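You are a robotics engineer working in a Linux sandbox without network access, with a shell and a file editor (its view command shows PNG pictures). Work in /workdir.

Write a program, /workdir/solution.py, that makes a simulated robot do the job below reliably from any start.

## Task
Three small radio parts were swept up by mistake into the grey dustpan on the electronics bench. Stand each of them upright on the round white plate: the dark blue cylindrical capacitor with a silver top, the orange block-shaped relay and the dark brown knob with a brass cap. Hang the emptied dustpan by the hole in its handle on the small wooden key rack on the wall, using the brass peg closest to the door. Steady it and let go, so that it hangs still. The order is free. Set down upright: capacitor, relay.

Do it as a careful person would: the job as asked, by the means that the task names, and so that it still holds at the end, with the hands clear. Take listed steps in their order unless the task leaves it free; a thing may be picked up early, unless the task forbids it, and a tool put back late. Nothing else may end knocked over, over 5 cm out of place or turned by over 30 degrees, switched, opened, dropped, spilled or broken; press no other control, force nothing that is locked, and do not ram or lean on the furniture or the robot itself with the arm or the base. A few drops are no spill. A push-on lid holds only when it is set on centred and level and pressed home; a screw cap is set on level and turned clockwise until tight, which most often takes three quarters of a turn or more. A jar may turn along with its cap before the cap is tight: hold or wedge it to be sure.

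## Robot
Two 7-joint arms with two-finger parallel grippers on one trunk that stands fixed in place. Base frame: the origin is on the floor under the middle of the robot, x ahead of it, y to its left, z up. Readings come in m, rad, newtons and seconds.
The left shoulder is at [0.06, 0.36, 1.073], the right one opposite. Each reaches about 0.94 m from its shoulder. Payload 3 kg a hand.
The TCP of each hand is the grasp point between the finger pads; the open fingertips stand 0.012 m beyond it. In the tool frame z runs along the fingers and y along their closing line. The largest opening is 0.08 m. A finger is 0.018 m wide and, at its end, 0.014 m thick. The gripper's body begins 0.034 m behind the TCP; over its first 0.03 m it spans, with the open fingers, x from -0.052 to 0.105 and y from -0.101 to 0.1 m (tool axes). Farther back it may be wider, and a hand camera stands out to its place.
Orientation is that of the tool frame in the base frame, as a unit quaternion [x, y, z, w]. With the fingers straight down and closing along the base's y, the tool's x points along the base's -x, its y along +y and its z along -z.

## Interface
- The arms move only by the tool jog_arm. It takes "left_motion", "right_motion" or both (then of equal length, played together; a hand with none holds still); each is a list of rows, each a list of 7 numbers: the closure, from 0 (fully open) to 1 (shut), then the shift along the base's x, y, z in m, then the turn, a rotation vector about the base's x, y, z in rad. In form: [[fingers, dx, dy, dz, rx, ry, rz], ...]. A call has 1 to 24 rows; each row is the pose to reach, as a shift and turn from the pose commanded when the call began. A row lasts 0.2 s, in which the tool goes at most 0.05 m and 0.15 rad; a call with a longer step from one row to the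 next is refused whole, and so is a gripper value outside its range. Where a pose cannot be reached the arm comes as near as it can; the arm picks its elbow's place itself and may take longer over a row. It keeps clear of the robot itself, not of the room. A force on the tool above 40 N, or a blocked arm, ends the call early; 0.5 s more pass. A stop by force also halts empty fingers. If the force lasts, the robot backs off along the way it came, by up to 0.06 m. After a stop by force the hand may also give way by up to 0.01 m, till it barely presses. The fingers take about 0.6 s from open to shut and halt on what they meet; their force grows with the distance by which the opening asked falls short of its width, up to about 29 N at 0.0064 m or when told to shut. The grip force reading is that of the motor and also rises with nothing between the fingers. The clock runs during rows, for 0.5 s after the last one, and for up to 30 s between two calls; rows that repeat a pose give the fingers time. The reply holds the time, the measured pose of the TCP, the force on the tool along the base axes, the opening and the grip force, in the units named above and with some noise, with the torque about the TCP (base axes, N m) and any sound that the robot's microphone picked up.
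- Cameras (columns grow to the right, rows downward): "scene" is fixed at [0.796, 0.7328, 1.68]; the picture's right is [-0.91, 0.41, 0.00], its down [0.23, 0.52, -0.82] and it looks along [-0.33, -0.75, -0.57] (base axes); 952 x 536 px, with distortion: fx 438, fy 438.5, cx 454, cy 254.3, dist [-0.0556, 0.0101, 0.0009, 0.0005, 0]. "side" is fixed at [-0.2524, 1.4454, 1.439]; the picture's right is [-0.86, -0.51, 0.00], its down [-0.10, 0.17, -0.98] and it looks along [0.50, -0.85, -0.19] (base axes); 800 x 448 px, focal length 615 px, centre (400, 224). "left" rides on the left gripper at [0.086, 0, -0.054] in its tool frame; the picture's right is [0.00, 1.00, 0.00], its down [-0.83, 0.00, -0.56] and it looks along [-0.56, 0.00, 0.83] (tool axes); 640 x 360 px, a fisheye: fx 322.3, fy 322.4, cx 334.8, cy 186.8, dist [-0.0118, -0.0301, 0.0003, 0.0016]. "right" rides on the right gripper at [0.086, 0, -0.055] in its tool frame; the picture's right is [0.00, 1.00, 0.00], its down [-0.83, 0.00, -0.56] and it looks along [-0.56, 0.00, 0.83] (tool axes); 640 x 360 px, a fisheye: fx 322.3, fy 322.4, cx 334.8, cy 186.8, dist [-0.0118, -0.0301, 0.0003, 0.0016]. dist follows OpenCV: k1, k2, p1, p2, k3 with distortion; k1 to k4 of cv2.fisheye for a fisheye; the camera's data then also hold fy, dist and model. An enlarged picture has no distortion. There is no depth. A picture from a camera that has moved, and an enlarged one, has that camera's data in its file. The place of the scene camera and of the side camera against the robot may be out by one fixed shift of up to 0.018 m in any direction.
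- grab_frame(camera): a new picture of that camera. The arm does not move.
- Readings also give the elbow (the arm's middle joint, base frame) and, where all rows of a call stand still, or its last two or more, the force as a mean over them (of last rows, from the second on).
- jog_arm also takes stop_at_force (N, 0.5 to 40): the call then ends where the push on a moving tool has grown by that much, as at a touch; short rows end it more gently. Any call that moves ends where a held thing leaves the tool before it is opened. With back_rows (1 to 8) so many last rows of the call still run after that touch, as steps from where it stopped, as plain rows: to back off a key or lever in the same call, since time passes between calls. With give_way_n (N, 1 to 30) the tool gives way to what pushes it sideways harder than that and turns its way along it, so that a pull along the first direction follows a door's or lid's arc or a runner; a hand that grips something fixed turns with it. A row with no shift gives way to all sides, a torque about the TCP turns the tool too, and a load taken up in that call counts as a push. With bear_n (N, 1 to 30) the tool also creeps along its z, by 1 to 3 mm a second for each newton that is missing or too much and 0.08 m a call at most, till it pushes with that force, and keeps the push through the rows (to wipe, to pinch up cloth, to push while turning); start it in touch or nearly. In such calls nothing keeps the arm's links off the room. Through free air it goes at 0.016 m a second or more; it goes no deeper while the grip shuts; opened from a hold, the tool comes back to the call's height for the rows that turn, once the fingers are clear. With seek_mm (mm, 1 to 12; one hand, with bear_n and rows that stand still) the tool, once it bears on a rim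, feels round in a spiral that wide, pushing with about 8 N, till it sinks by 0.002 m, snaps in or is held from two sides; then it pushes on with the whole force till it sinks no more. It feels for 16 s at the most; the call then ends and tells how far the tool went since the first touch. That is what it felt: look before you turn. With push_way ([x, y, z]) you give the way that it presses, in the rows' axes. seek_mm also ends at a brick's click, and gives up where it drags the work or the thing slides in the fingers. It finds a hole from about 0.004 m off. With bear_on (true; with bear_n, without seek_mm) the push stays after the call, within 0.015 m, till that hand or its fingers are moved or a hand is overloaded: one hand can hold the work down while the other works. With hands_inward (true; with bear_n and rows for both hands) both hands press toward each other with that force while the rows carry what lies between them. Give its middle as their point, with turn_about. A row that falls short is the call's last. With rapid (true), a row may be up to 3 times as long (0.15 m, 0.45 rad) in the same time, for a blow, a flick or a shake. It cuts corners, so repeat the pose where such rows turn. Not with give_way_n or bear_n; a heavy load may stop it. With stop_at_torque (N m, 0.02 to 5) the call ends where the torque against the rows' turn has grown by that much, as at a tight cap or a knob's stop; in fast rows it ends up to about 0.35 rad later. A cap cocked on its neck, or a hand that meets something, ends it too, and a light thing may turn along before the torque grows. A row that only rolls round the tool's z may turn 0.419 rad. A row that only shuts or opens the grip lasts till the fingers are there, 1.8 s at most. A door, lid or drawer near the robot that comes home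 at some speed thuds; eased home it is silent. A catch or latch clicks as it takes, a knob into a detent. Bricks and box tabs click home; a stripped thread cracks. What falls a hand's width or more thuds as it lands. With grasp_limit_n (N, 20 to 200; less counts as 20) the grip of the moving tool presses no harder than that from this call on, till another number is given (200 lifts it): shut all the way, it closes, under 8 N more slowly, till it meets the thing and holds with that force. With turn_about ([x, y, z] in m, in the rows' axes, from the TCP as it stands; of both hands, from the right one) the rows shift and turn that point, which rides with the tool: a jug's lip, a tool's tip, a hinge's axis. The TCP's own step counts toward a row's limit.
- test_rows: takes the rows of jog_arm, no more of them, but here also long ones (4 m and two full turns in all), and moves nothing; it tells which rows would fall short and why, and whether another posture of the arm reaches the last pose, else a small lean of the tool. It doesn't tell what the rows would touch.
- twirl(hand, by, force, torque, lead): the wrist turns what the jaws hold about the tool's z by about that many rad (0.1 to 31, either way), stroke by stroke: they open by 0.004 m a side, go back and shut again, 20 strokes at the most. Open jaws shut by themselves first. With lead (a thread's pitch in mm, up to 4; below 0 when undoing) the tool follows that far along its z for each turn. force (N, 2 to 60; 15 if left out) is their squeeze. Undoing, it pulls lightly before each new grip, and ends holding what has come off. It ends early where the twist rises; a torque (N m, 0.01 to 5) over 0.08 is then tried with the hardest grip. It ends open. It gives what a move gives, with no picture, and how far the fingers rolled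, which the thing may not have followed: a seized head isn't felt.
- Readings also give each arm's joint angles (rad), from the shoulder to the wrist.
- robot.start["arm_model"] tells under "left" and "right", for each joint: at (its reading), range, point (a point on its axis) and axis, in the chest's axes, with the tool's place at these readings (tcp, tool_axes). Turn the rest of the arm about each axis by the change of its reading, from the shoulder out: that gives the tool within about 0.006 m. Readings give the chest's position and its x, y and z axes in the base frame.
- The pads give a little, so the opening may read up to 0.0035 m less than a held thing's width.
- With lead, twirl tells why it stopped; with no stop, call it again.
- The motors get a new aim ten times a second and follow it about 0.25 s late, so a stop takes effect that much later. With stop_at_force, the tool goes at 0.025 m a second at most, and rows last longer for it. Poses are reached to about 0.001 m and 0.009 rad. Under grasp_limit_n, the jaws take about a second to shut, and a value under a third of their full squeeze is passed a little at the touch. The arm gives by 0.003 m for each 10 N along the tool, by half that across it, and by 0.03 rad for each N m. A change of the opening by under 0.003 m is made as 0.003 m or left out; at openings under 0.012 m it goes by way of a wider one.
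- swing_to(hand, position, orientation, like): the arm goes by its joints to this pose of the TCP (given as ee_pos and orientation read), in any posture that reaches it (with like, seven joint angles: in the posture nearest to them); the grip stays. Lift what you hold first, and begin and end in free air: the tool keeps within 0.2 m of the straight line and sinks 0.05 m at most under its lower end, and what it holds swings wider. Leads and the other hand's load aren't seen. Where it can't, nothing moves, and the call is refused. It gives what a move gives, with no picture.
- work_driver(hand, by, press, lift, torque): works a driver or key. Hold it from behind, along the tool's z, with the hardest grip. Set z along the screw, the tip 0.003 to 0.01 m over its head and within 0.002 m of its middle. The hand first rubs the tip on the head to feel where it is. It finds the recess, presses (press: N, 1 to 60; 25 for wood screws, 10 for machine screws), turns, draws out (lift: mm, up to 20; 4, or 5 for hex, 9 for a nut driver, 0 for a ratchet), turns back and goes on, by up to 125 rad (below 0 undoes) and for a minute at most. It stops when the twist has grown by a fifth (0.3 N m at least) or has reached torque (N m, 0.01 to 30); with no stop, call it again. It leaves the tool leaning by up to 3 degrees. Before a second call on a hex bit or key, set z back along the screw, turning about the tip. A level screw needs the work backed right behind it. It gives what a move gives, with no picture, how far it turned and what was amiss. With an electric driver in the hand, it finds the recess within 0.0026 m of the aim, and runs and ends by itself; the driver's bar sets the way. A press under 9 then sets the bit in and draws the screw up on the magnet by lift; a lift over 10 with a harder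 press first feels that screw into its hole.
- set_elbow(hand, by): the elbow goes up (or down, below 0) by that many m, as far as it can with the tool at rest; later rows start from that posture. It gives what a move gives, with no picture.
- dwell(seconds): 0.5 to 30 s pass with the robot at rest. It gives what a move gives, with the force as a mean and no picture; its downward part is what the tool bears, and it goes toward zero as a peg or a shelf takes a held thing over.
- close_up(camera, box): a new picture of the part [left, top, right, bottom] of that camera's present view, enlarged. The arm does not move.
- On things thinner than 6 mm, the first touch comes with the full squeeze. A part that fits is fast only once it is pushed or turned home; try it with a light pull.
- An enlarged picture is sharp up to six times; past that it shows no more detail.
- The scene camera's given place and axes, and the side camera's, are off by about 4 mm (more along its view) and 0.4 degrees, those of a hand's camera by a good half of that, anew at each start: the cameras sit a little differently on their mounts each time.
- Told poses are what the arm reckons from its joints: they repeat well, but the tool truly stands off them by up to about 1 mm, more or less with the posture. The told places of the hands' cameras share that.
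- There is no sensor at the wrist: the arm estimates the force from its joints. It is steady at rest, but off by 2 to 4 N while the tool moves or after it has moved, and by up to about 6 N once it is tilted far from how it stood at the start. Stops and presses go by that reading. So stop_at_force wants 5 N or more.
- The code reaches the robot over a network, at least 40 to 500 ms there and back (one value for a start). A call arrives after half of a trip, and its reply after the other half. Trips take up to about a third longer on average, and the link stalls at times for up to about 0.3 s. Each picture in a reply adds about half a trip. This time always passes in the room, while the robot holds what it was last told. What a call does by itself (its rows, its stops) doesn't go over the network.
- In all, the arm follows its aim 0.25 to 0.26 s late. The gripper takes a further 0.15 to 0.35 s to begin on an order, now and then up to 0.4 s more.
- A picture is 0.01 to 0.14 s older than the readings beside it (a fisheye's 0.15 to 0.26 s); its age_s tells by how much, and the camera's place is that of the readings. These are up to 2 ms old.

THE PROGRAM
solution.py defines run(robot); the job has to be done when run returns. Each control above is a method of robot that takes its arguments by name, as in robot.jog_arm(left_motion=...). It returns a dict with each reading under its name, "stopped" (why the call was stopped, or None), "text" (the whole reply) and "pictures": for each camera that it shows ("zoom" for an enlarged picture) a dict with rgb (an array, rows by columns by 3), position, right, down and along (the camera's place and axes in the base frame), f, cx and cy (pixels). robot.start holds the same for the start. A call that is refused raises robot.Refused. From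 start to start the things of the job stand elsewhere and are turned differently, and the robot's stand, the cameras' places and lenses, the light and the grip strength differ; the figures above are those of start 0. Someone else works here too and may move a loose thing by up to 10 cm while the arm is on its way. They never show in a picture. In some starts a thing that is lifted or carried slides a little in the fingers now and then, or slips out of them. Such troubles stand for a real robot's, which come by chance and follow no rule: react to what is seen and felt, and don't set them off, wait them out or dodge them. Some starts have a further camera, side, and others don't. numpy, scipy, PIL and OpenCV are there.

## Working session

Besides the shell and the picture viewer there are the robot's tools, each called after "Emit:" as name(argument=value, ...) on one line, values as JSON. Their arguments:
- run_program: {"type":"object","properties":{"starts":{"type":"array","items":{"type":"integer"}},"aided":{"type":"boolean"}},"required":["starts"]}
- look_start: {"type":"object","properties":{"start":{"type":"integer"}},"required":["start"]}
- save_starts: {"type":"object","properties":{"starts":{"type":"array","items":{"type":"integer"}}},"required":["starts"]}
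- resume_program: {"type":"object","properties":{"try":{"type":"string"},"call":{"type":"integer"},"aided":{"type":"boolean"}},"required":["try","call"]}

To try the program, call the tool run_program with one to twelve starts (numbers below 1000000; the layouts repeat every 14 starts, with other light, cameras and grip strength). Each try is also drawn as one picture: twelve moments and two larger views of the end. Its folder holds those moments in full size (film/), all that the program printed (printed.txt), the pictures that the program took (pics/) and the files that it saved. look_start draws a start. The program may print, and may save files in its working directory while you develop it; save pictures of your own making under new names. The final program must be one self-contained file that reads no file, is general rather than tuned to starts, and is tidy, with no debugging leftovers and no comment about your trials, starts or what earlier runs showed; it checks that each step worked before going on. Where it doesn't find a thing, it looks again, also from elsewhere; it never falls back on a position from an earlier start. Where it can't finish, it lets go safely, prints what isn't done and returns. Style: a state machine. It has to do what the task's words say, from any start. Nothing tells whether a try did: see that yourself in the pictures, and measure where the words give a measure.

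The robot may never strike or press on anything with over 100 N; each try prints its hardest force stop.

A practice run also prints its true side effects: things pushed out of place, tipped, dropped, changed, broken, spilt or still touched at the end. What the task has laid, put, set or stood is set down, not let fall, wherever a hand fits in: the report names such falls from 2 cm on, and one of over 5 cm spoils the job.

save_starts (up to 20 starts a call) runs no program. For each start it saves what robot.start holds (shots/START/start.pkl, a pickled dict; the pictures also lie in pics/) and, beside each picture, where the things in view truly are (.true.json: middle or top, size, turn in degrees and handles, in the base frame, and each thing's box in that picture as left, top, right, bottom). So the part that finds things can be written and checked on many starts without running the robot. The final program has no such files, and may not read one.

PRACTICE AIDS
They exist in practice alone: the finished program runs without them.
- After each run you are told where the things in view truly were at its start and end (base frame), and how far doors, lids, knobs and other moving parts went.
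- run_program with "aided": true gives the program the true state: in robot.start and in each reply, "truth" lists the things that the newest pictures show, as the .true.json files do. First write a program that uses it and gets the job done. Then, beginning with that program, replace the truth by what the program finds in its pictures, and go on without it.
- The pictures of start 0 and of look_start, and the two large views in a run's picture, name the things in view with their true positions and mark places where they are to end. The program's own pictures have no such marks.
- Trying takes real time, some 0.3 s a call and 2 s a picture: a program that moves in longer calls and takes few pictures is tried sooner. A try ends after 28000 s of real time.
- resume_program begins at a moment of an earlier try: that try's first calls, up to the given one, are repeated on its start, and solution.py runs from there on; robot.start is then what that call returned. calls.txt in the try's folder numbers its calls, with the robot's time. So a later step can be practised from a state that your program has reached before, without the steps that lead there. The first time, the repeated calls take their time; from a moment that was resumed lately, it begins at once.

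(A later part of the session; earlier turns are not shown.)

Emit:
run_program(starts=[20,21,22,23,24,25,26,27,28,29,30,31], aided=true)

```text
start 20: the program ran to its end; ended at 349 s after 145 calls; force stops 0; side effects: none; picture: runs/013_start20/film.png
truly, at the start (base frame, m): capacitor middle [0.551, 0.226, 0.876], turned 135.0 degrees; side plate middle [0.687, 0.011, 0.87], turned -48.0 degrees; relay middle [0.635, 0.31, 0.876], turned 135.0 degrees; spare knob middle [0.58, 0.283, 0.872], turned 135.0 degrees; dustpan middle [0.553, 0.228, 0.892], turned 45.0 degrees; right key peg top [0.71, -0.3, 1.333], turned -135.0 degrees
truly, at the end (base frame, m): capacitor middle [0.726, 0.022, 0.879], turned -113.0 degrees; side plate middle [0.687, 0.011, 0.87], turned -48.0 degrees; relay middle [0.649, 0.022, 0.877], turned 75.0 degrees; spare knob middle [0.689, -0.029, 0.874], turned -172.0 degrees; dustpan middle [0.705, -0.294, 1.17], turned 132.0 degrees; right key peg top [0.71, -0.3, 1.333], turned -135.0 degrees; test fan rotor middle [0.862, 0.199, 1.041], turned to -0.0 degrees (shut 0.0, open 360.0); supply switch middle [0.798, 0.241, 0.893], turned to -0.0 degrees (shut 0.0, open 50.0); supply voltage dial middle [0.851, 0.288, 0.915], turned to 0.0 degrees (shut 0.0, open 120.0); bench power supply middle [0.885, 0.168, 0.974], turned -135.0 degrees
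truly, parts that move: test fan rotor turns from 0 (shut) to 360 (open) degrees: -0 at the start, -0 to -0 on the way, -0 at the end; supply switch turns from 0 (shut) to 50 (open) degrees: -0 at the start, -0 to -0 on the way, -0 at the end; supply voltage dial turns from 0 (shut) to 120 (open) degrees: 0 at the start, 0 to 0 on the way, 0 at the end; oscilloscope switch turns from 0 (shut) to 50 (open) degrees: -0 at the start, -0 to -0 on the way, -0 at the end; oscilloscope gain dial turns from 0 (shut) to 120 (open) degrees: 0 at the start, 0 to 0 on the way, 0 at the end; oscilloscope source dial turns from 0 (shut) to 90 (open) degrees: 0 at the start, 0 to 0 on the way, 0 at the end
pick: the left hand was stopped: stopped in row 6 (left hand): the held thing left the tool; the commanded pose is now the measured one
pick: the fingers missed the capacitor
Done.

start 21: the program ran to its end; ended at 218 s after 111 calls; force stops 0; side effects: none; picture: runs/013_start21/film.png
truly, at the start (base frame, m): capacitor middle [0.445, 0.262, 0.876], turned 135.0 degrees; side plate middle [0.576, 0.028, 0.87], turned -45.0 degrees; relay middle [0.529, 0.345, 0.876], turned 135.0 degrees; spare knob middle [0.474, 0.318, 0.872], turned 135.0 degrees; dustpan middle [0.447, 0.263, 0.892], turned 45.0 degrees; right key peg top [0.604, -0.264, 1.333], turned -135.0 degrees
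truly, at the end (base frame, m): capacitor middle [0.573, 0.029, 0.879], turned 106.0 degrees; side plate middle [0.576, 0.028, 0.87], turned -45.0 degrees; relay middle [0.532, 0.039, 0.877], turned 75.0 degrees; spare knob middle [0.611, 0.04, 0.874], turned 129.0 degrees; dustpan middle [0.599, -0.258, 1.17], turned 131.0 degrees; right key peg top [0.604, -0.264, 1.333], turned -135.0 degrees; test fan rotor middle [0.756, 0.234, 1.041], turned to -0.0 degrees (shut 0.0, open 360.0); supply switch middle [0.692, 0.277, 0.893], turned to -0.0 degrees (shut 0.0, open 50.0); supply voltage dial middle [0.745, 0.323, 0.915], turned to 0.0 degrees (shut 0.0, open 120.0); bench power supply middle [0.779, 0.203, 0.974], turned -135.0 degrees
truly, parts that move: test fan rotor turns from 0 (shut) to 360 (open) degrees: -0 at the start, -0 to -0 on the way, -0 at the end; supply switch turns from 0 (shut) to 50 (open) degrees: -0 at the start, -0 to -0 on the way, -0 at the end; supply voltage dial turns from 0 (shut) to 120 (open) degrees: 0 at the start, 0 to 0 on the way, 0 at the end; oscilloscope switch turns from 0 (shut) to 50 (open) degrees: -0 at the start, -0 to -0 on the way, -0 at the end; oscilloscope gain dial turns from 0 (shut) to 120 (open) degrees: 0 at the start, 0 to 0 on the way, 0 at the end; oscilloscope source dial turns from 0 (shut) to 90 (open) degrees: 0 at the start, 0 to 0 on the way, 0 at the end
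Done.

start 22: the program ran to its end; ended at 352 s after 167 calls; force stops 0; side effects: none; picture: runs/013_start22/film.png
truly, at the start (base frame, m): capacitor middle [0.516, 0.262, 0.876], turned 135.0 degrees; side plate middle [0.683, 0.018, 0.87], turned 157.0 degrees; relay middle [0.6, 0.345, 0.876], turned 135.0 degrees; spare knob middle [0.544, 0.318, 0.872], turned 135.0 degrees; dustpan middle [0.518, 0.263, 0.892], turned 45.0 degrees; right key peg top [0.675, -0.264, 1.333], turned -135.0 degrees
truly, at the end (base frame, m): capacitor middle [0.68, 0.019, 0.879], turned 136.0 degrees; side plate middle [0.683, 0.018, 0.87], turned 157.0 degrees; relay middle [0.64, 0.009, 0.877], turned 105.0 degrees; spare knob middle [0.7, 0.053, 0.874], turned -160.0 degrees; dustpan middle [0.669, -0.256, 1.17], turned 133.0 degrees; right key peg top [0.675, -0.264, 1.333], turned -135.0 degrees; test fan rotor middle [0.826, 0.234, 1.041], turned to -0.0 degrees (shut 0.0, open 360.0); supply switch middle [0.763, 0.276, 0.893], turned to -0.0 degrees (shut 0.0, open 50.0); supply voltage dial middle [0.815, 0.323, 0.915], turned to 0.0 degrees (shut 0.0, open 120.0); bench power supply middle [0.85, 0.203, 0.974], turned -135.0 degrees
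truly, parts that move: test fan rotor turns from 0 (shut) to 360 (open) degrees: -0 at the start, -0 to -0 on the way, -0 at the end; supply switch turns from 0 (shut) to 50 (open) degrees: -0 at the start, -0 to -0 on the way, -0 at the end; supply voltage dial turns from 0 (shut) to 120 (open) degrees: 0 at the start, 0 to 0 on the way, 0 at the end; oscilloscope switch turns from 0 (shut) to 50 (open) degrees: -0 at the start, -0 to -0 on the way, -0 at the end; oscilloscope gain dial turns from 0 (shut) to 120 (open) degrees: 0 at the start, 0 to 0 on the way, 0 at the end; oscilloscope source dial turns from 0 (shut) to 90 (open) degrees: 0 at the start, 0 to 0 on the way, 0 at the end; electronics bench right cable door turns from 0 (shut) to 100 (open) degrees: 0 at the start, 0 to 0 on the way, 0 at the end
pick: the fingers missed the knob
inspect: the capacitor isn't where it seemed to be
inspect: the capacitor isn't where it seemed to be
inspect: the capacitor isn't where it seemed to be
thread: the dustpan isn't to be seen in the fingers
Done.

start 23: the program ran to its end; ended at 225 s after 110 calls; force stops 0; side effects: none; picture: runs/013_start23/film.png
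truly, at the start (base frame, m): capacitor middle [0.481, 0.297, 0.876], turned 135.0 degrees; side plate middle [0.634, 0.062, 0.87], turned -141.0 degrees; relay middle [0.565, 0.381, 0.876], turned 135.0 degrees; spare knob middle [0.509, 0.354, 0.872], turned 135.0 degrees; dustpan middle [0.482, 0.299, 0.892], turned 45.0 degrees; right key peg top [0.639, -0.229, 1.333], turned -135.0 degrees
truly, at the end (base frame, m): capacitor middle [0.669, 0.073, 0.879], turned 105.0 degrees; side plate middle [0.634, 0.062, 0.87], turned -141.0 degrees; relay middle [0.592, 0.074, 0.877], turned 75.0 degrees; spare knob middle [0.632, 0.022, 0.874], turned -172.0 degrees; dustpan middle [0.635, -0.222, 1.17], turned 132.0 degrees; right key peg top [0.639, -0.229, 1.333], turned -135.0 degrees; test fan rotor middle [0.791, 0.27, 1.041], turned to -0.0 degrees (shut 0.0, open 360.0); supply switch middle [0.728, 0.312, 0.893], turned to -0.0 degrees (shut 0.0, open 50.0); supply voltage dial middle [0.78, 0.358, 0.915], turned to 0.0 degrees (shut 0.0, open 120.0); bench power supply middle [0.814, 0.239, 0.974], turned -135.0 degrees
truly, parts that move: test fan rotor turns from 0 (shut) to 360 (open) degrees: -0 at the start, -0 to -0 on the way, -0 at the end; supply switch turns from 0 (shut) to 50 (open) degrees: -0 at the start, -0 to -0 on the way, -0 at the end; supply voltage dial turns from 0 (shut) to 120 (open) degrees: 0 at the start, 0 to 0 on the way, 0 at the end; oscilloscope switch turns from 0 (shut) to 50 (open) degrees: -0 at the start, -0 to -0 on the way, -0 at the end; oscilloscope gain dial turns from 0 (shut) to 120 (open) degrees: 0 at the start, 0 to 0 on the way, 0 at the end; oscilloscope source dial turns from 0 (shut) to 90 (open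) degrees: 0 at the start, 0 to 0 on the way, 0 at the end
Done.

start 24: the program ran to its end; ended at 291 s after 134 calls; force stops 0; side effects: none; picture: runs/013_start24/film.png
truly, at the start (base frame, m): capacitor middle [0.445, 0.262, 0.876], turned 135.0 degrees; side plate middle [0.626, 0.006, 0.87], turned -27.0 degrees; relay middle [0.529, 0.345, 0.876], turned 135.0 degrees; spare knob middle [0.474, 0.318, 0.872], turned 135.0 degrees; dustpan middle [0.447, 0.263, 0.892], turned 45.0 degrees; right key peg top [0.604, -0.264, 1.333], turned -135.0 degrees
truly, at the end (base frame, m): capacitor middle [0.507, 0.172, 0.876], turned 135.0 degrees; side plate middle [0.626, 0.006, 0.87], turned -27.0 degrees; relay middle [0.587, -0.005, 0.877], turned 105.0 degrees; spare knob middle [0.647, 0.04, 0.874], turned 158.0 degrees; dustpan middle [0.447, 0.263, 0.892], turned 45.0 degrees; right key peg top [0.604, -0.264, 1.333], turned -135.0 degrees; test fan rotor middle [0.756, 0.234, 1.041], turned to -0.0 degrees (shut 0.0, open 360.0); supply switch middle [0.692, 0.276, 0.893], turned to -0.0 degrees (shut 0.0, open 50.0); supply voltage dial middle [0.745, 0.323, 0.915], turned to 0.0 degrees (shut 0.0, open 120.0); bench power supply middle [0.779, 0.203, 0.974], turned -135.0 degrees
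truly, parts that move: test fan rotor turns from 0 (shut) to 360 (open) degrees: -0 at the start, -0 to -0 on the way, -0 at the end; supply switch turns from 0 (shut) to 50 (open) degrees: -0 at the start, -0 to -0 on the way, -0 at the end; supply voltage dial turns from 0 (shut) to 120 (open) degrees: 0 at the start, 0 to 0 on the way, 0 at the end; oscilloscope switch turns from 0 (shut) to 50 (open) degrees: -0 at the start, -0 to -0 on the way, -0 at the end; oscilloscope gain dial turns from 0 (shut) to 120 (open) degrees: 0 at the start, 0 to 0 on the way, 0 at the end; oscilloscope source dial turns from 0 (shut) to 90 (open) degrees: 0 at the start, 0 to 0 on the way, 0 at the end
carry: the left hand was stopped: stopped in row 9 (left hand): the held thing left the tool; the commanded pose is now the measured one
pick: there is no way to take the capacitor
pick: there is no way to take the capacitor
pick: there is no way to take the capacitor
pick: there is no way to take the capacitor
pick: there is no way to take the capacitor
pick: there is no way to take the capacitor
pick: there is no way to take the capacitor
pick: there is no way to take the capacitor
pick: there is no way to take the capacitor
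Not done: the capacitor doesn't stand on the plate; the dustpan doesn't hang on its peg

start 25: the program ran to its end; ended at 373 s after 180 calls; force stops 0; side effects: none; picture: runs/013_start25/film.png
truly, at the start (base frame, m): capacitor middle [0.445, 0.262, 0.876], turned 135.0 degrees; side plate middle [0.578, 0.05, 0.87], turned -133.0 degrees; relay middle [0.529, 0.345, 0.876], turned 135.0 degrees; spare knob middle [0.474, 0.318, 0.872], turned 135.0 degrees; dustpan middle [0.447, 0.263, 0.892], turned 45.0 degrees; right key peg top [0.604, -0.264, 1.333], turned -135.0 degrees
truly, at the end (base frame, m): capacitor middle [0.614, 0.059, 0.879], turned 106.0 degrees; side plate middle [0.578, 0.05, 0.87], turned -133.0 degrees; relay middle [0.539, 0.06, 0.877], turned 76.0 degrees; spare knob middle [0.577, 0.008, 0.874], turned -171.0 degrees; dustpan middle [0.599, -0.258, 1.17], turned 133.0 degrees; right key peg top [0.604, -0.264, 1.333], turned -135.0 degrees; test fan rotor middle [0.756, 0.234, 1.041], turned to -0.0 degrees (shut 0.0, open 360.0); supply switch middle [0.692, 0.277, 0.893], turned to -0.0 degrees (shut 0.0, open 50.0); supply voltage dial middle [0.745, 0.323, 0.915], turned to 0.0 degrees (shut 0.0, open 120.0); bench power supply middle [0.779, 0.203, 0.974], turned -135.0 degrees
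truly, parts that move: test fan rotor turns from 0 (shut) to 360 (open) degrees: -0 at the start, -0 to -0 on the way, -0 at the end; supply switch turns from 0 (shut) to 50 (open) degrees: -0 at the start, -0 to -0 on the way, -0 at the end; supply voltage dial turns from 0 (shut) to 120 (open) degrees: 0 at the start, 0 to 0 on the way, 0 at the end; oscilloscope switch turns from 0 (shut) to 50 (open) degrees: -0 at the start, -0 to -0 on the way, -0 at the end; oscilloscope gain dial turns from 0 (shut) to 120 (open) degrees: 0 at the start, 0 to 0 on the way, 0 at the end; oscilloscope source dial turns from 0 (shut) to 90 (open) degrees: 0 at the start, 0 to 0 on the way, 0 at the end; electronics bench right cable door turns from 0 (shut) to 100 (open) degrees: 0 at the start, 0 to 0 on the way, 0 at the end
pick: the fingers missed the knob
carry: the left hand was stopped: stopped in row 5 (left hand): the held thing left the tool; the commanded pose is now the measured one
pick_pan: the right hand was stopped: stopped in row 8 (right hand): the held thing left the tool; the commanded pose is now the measured one
pick_pan: the right hand was stopped: stopped in row 9 (right hand): the held thing left the tool; the commanded pose is now the measured one
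Done.

start 26: the program ran to its end; ended at 271 s after 128 calls; force stops 0; side effects: none; picture: runs/013_start26/film.png
truly, at the start (base frame, m): capacitor middle [0.445, 0.332, 0.876], turned 135.0 degrees; side plate middle [0.598, 0.134, 0.87], turned -40.0 degrees; relay middle [0.529, 0.416, 0.876], turned 135.0 degrees; spare knob middle [0.474, 0.389, 0.872], turned 135.0 degrees; dustpan middle [0.447, 0.334, 0.892], turned 45.0 degrees; right key peg top [0.604, -0.194, 1.333], turned -135.0 degrees
truly, at the end (base frame, m): capacitor middle [0.634, 0.144, 0.879], turned 105.0 degrees; side plate middle [0.598, 0.134, 0.87], turned -40.0 degrees; relay middle [0.558, 0.146, 0.877], turned 75.0 degrees; spare knob middle [0.597, 0.093, 0.874], turned -172.0 degrees; dustpan middle [0.599, -0.187, 1.17], turned 132.0 degrees; right key peg top [0.604, -0.194, 1.333], turned -135.0 degrees; test fan rotor middle [0.756, 0.305, 1.041], turned to -0.0 degrees (shut 0.0, open 360.0); supply switch middle [0.692, 0.347, 0.893], turned to -0.0 degrees (shut 0.0, open 50.0); supply voltage dial middle [0.745, 0.394, 0.915], turned to 0.0 degrees (shut 0.0, open 120.0); bench power supply middle [0.779, 0.274, 0.974], turned -135.0 degrees
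truly, parts that move: test fan rotor turns from 0 (shut) to 360 (open) degrees: -0 at the start, -0 to -0 on the way, -0 at the end; supply switch turns from 0 (shut) to 50 (open) degrees: -0 at the start, -0 to -0 on the way, -0 at the end; supply voltage dial turns from 0 (shut) to 120 (open) degrees: 0 at the start, 0 to 0 on the way, 0 at the end; oscilloscope switch turns from 0 (shut) to 50 (open) degrees: -0 at the start, -0 to -0 on the way, -0 at the end; oscilloscope gain dial turns from 0 (shut) to 120 (open) degrees: 0 at the start, 0 to 0 on the way, 0 at the end; oscilloscope source dial turns from 0 (shut) to 90 (open) degrees: 0 at the start, 0 to 0 on the way, 0 at the end
pick: the left hand was stopped: stopped in row 5 (left hand): the held thing left the tool; the commanded pose is now the measured one
Done.

start 27: the program ran to its end; ended at 747 s after 301 calls; force stops 0; side effects: capacitor tipped; capacitor was dropped, not set down; capacitor was let fall 6 cm into its place; picture: runs/013_start27/film.png
truly, at the start (base frame, m): capacitor middle [0.516, 0.332, 0.876], turned 135.0 degrees; side plate middle [0.675, 0.129, 0.87], turned 130.0 degrees; relay middle [0.6, 0.416, 0.876], turned 135.0 degrees; spare knob middle [0.544, 0.389, 0.872], turned 135.0 degrees; dustpan middle [0.518, 0.334, 0.892], turned 45.0 degrees; right key peg top [0.675, -0.194, 1.333], turned -135.0 degrees
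truly, at the end (base frame, m): capacitor middle [0.562, 0.252, 0.873], turned 154.0 degrees; side plate middle [0.675, 0.129, 0.87], turned 130.0 degrees; relay middle [0.633, 0.142, 0.877], turned 75.0 degrees; spare knob middle [0.673, 0.091, 0.874], turned -173.0 degrees; dustpan middle [0.518, 0.334, 0.892], turned 45.0 degrees; right key peg top [0.675, -0.194, 1.333], turned -135.0 degrees; supply switch middle [0.763, 0.347, 0.893], turned to -0.0 degrees (shut 0.0, open 50.0); test fan rotor middle [0.826, 0.305, 1.041], turned to -0.0 degrees (shut 0.0, open 360.0); supply voltage dial middle [0.815, 0.394, 0.915], turned to 0.0 degrees (shut 0.0, open 120.0); bench power supply middle [0.85, 0.274, 0.974], turned -135.0 degrees; oscilloscope switch middle [0.897, 0.539, 0.898], turned to -0.0 degrees (shut 0.0, open 50.0); oscilloscope gain dial middle [0.907, 0.543, 0.975], turned to 0.0 degrees (shut 0.0, open 120.0)
truly, parts that move: test fan rotor turns from 0 (shut) to 360 (open) degrees: -0 at the start, -0 to -0 on the way, -0 at the end; supply switch turns from 0 (shut) to 50 (open) degrees: -0 at the start, -0 to -0 on the way, -0 at the end; supply voltage dial turns from 0 (shut) to 120 (open) degrees: 0 at the start, 0 to 0 on the way, 0 at the end; oscilloscope switch turns from 0 (shut) to 50 (open) degrees: -0 at the start, -0 to -0 on the way, -0 at the end; oscilloscope gain dial turns from 0 (shut) to 120 (open) degrees: 0 at the start, 0 to 0 on the way, 0 at the end; oscilloscope source dial turns from 0 (shut) to 90 (open) degrees: 0 at the start, 0 to 0 on the way, 0 at the end
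inspect: the capacitor isn't where it seemed to be
inspect: the capacitor isn't where it seemed to be
inspect: the capacitor isn't where it seemed to be
inspect: the capacitor isn't where it seemed to be
inspect: the capacitor isn't where it seemed to be
inspect: the capacitor isn't where it seemed to be
inspect: the capacitor isn't where it seemed to be
inspect: the capacitor isn't where it seemed to be
inspect: the capacitor isn't where it seemed to be
inspect: the capacitor isn't where it seemed to be
inspect: the capacitor isn't where it seemed to be
inspect: the capacitor isn't where it seemed to be
inspect: the capacitor isn't where it seemed to be
carry: the left hand was stopped: stopped in row 8 (left hand): the held thing left the tool; the commanded pose is now the measured one
pick: there is no way to take the capacitor
pick: there is no way to take the capacitor
pick: there is no way to take the capacitor
pick: there is no way to take the capacitor
pick: there is no way to take the capacitor
pick: there is no way to take the capacitor
pick: there is no way to take the capacitor
Not done: the capacitor doesn't stand on the plate; the dustpan doesn't hang on its peg

start 28: the program ran to its end; ended at 254 s after 118 calls; force stops 0; side effects: none; picture: runs/013_start28/film.png
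truly, at the start (base frame, m): capacitor middle [0.516, 0.262, 0.876], turned 135.0 degrees; side plate middle [0.668, 0.025, 0.87], turned 37.0 degrees; relay middle [0.6, 0.345, 0.876], turned 135.0 degrees; spare knob middle [0.544, 0.318, 0.872], turned 135.0 degrees; dustpan middle [0.518, 0.263, 0.892], turned 45.0 degrees; right key peg top [0.675, -0.264, 1.333], turned -135.0 degrees
truly, at the end (base frame, m): capacitor middle [0.707, 0.034, 0.879], turned 125.0 degrees; side plate middle [0.668, 0.025, 0.87], turned 37.0 degrees; relay middle [0.629, 0.035, 0.877], turned 74.0 degrees; spare knob middle [0.669, -0.017, 0.874], turned -173.0 degrees; dustpan middle [0.67, -0.258, 1.17], turned 132.0 degrees; right key peg top [0.675, -0.264, 1.333], turned -135.0 degrees; test fan rotor middle [0.826, 0.234, 1.041], turned to -0.0 degrees (shut 0.0, open 360.0); supply switch middle [0.763, 0.276, 0.893], turned to -0.0 degrees (shut 0.0, open 50.0); supply voltage dial middle [0.815, 0.323, 0.915], turned to 0.0 degrees (shut 0.0, open 120.0); bench power supply middle [0.85, 0.203, 0.974], turned -135.0 degrees
truly, parts that move: test fan rotor turns from 0 (shut) to 360 (open) degrees: -0 at the start, -0 to -0 on the way, -0 at the end; supply switch turns from 0 (shut) to 50 (open) degrees: -0 at the start, -0 to -0 on the way, -0 at the end; supply voltage dial turns from 0 (shut) to 120 (open) degrees: 0 at the start, 0 to 0 on the way, 0 at the end; oscilloscope switch turns from 0 (shut) to 50 (open) degrees: -0 at the start, -0 to -0 on the way, -0 at the end; oscilloscope gain dial turns from 0 (shut) to 120 (open) degrees: 0 at the start, 0 to 0 on the way, 0 at the end; oscilloscope source dial turns from 0 (shut) to 90 (open) degrees: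 0 at the start, 0 to 0 on the way, 0 at the end
Done.

start 29: the program ran to its end; ended at 279 s after 129 calls; force stops 0; side effects: none; picture: runs/013_start29/film.png
truly, at the start (base frame, m): capacitor middle [0.481, 0.297, 0.876], turned 135.0 degrees; side plate middle [0.617, 0.074, 0.87], turned -141.0 degrees; relay middle [0.565, 0.381, 0.876], turned 135.0 degrees; spare knob middle [0.509, 0.354, 0.872], turned 135.0 degrees; dustpan middle [0.482, 0.299, 0.892], turned 45.0 degrees; right key peg top [0.639, -0.229, 1.333], turned -135.0 degrees
truly, at the end (base frame, m): capacitor middle [0.654, 0.083, 0.879], turned 105.0 degrees; side plate middle [0.617, 0.074, 0.87], turned -141.0 degrees; relay middle [0.579, 0.083, 0.877], turned 75.0 degrees; spare knob middle [0.616, 0.033, 0.874], turned -173.0 degrees; dustpan middle [0.634, -0.223, 1.17], turned 132.0 degrees; right key peg top [0.639, -0.229, 1.333], turned -135.0 degrees; test fan rotor middle [0.791, 0.27, 1.041], turned to -0.0 degrees (shut 0.0, open 360.0); supply switch middle [0.728, 0.312, 0.893], turned to -0.0 degrees (shut 0.0, open 50.0); supply voltage dial middle [0.78, 0.358, 0.915], turned to 0.0 degrees (shut 0.0, open 120.0); bench power supply middle [0.814, 0.239, 0.974], turned -135.0 degrees
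truly, parts that move: test fan rotor turns from 0 (shut) to 360 (open) degrees: -0 at the start, -0 to -0 on the way, -0 at the end; supply switch turns from 0 (shut) to 50 (open) degrees: -0 at the start, -0 to -0 on the way, -0 at the end; supply voltage dial turns from 0 (shut) to 120 (open) degrees: 0 at the start, 0 to 0 on the way, 0 at the end; oscilloscope switch turns from 0 (shut) to 50 (open) degrees: -0 at the start, -0 to -0 on the way, -0 at the end; oscilloscope gain dial turns from 0 (shut) to 120 (open) degrees: 0 at the start, 0 to 0 on the way, 0 at the end; oscilloscope source dial turns from 0 (shut) to 90 (open) degrees: 0 at the start, 0 to 0 on the way, 0 at the end
thread: the dustpan isn't to be seen in the fingers
thread: the dustpan isn't to be seen in the fingers
Done.

start 30: the program ran to its end; ended at 285 s after 127 calls; force stops 0; side effects: none; picture: runs/013_start30/film.png
truly, at the start (base frame, m): capacitor middle [0.516, 0.262, 0.876], turned 135.0 degrees; side plate middle [0.682, 0.01, 0.87], turned -139.0 degrees; relay middle [0.6, 0.345, 0.876], turned 135.0 degrees; spare knob middle [0.544, 0.318, 0.872], turned 135.0 degrees; dustpan middle [0.518, 0.263, 0.892], turned 45.0 degrees; right key peg top [0.675, -0.264, 1.333], turned -135.0 degrees
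truly, at the end (base frame, m): capacitor middle [0.717, 0.021, 0.879], turned 106.0 degrees; side plate middle [0.682, 0.01, 0.87], turned -139.0 degrees; relay middle [0.64, 0.021, 0.877], turned 75.0 degrees; spare knob middle [0.679, -0.03, 0.874], turned -128.0 degrees; dustpan middle [0.67, -0.258, 1.17], turned 131.0 degrees; right key peg top [0.675, -0.264, 1.333], turned -135.0 degrees; test fan rotor middle [0.826, 0.234, 1.041], turned to -0.0 degrees (shut 0.0, open 360.0); supply switch middle [0.763, 0.277, 0.893], turned to -0.0 degrees (shut 0.0, open 50.0); supply voltage dial middle [0.815, 0.323, 0.915], turned to 0.0 degrees (shut 0.0, open 120.0); bench power supply middle [0.85, 0.203, 0.974], turned -135.0 degrees
truly, parts that move: test fan rotor turns from 0 (shut) to 360 (open) degrees: -0 at the start, -0 to -0 on the way, -0 at the end; supply switch turns from 0 (shut) to 50 (open) degrees: -0 at the start, -0 to -0 on the way, -0 at the end; supply voltage dial turns from 0 (shut) to 120 (open) degrees: 0 at the start, 0 to 0 on the way, 0 at the end; oscilloscope switch turns from 0 (shut) to 50 (open) degrees: -0 at the start, -0 to -0 on the way, -0 at the end; oscilloscope gain dial turns from 0 (shut) to 120 (open) degrees: 0 at the start, 0 to 0 on the way, 0 at the end; oscilloscope source dial turns from 0 (shut) to 90 (open) degrees: 0 at the start, 0 to 0 on the way, 0 at the end; electronics bench right cable door turns from 0 (shut) to 100 (open) degrees: 0 at the start, 0 to 0 on the way, 0 at the end
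pick: the fingers missed the knob
Done.

start 31: the program ran to its end; ended at 257 s after 121 calls; force stops 0; side effects: none; picture: runs/013_start31/film.png
truly, at the start (base frame, m): capacitor middle [0.551, 0.297, 0.876], turned 135.0 degrees; side plate middle [0.735, 0.034, 0.87], turned 133.0 degrees; relay middle [0.635, 0.381, 0.876], turned 135.0 degrees; spare knob middle [0.58, 0.354, 0.872], turned 135.0 degrees; dustpan middle [0.553, 0.299, 0.892], turned 45.0 degrees; right key peg top [0.71, -0.229, 1.333], turned -135.0 degrees
truly, at the end (base frame, m): capacitor middle [0.718, -0.002, 0.879], turned 165.0 degrees; side plate middle [0.735, 0.034, 0.87], turned 133.0 degrees; relay middle [0.772, 0.024, 0.877], turned 168.0 degrees; spare knob middle [0.697, 0.033, 0.874], turned 129.0 degrees; dustpan middle [0.706, -0.222, 1.17], turned 132.0 degrees; right key peg top [0.71, -0.229, 1.333], turned -135.0 degrees; test fan rotor middle [0.862, 0.27, 1.041], turned to -0.0 degrees (shut 0.0, open 360.0); supply switch middle [0.798, 0.312, 0.893], turned to -0.0 degrees (shut 0.0, open 50.0); supply voltage dial middle [0.851, 0.358, 0.915], turned to 0.0 degrees (shut 0.0, open 120.0); bench power supply middle [0.885, 0.239, 0.974], turned -135.0 degrees
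truly, parts that move: test fan rotor turns from 0 (shut) to 360 (open) degrees: -0 at the start, -0 to -0 on the way, -0 at the end; supply switch turns from 0 (shut) to 50 (open) degrees: -0 at the start, -0 to -0 on the way, -0 at the end; supply voltage dial turns from 0 (shut) to 120 (open) degrees: 0 at the start, 0 to 0 on the way, 0 at the end; oscilloscope switch turns from 0 (shut) to 50 (open) degrees: -0 at the start, -0 to -0 on the way, -0 at the end; oscilloscope gain dial turns from 0 (shut) to 120 (open) degrees: 0 at the start, 0 to 0 on the way, 0 at the end; oscilloscope source dial turns from 0 (shut) to 90 (open) degrees: 0 at the start, 0 to 0 on the way, 0 at the end
Done.
```

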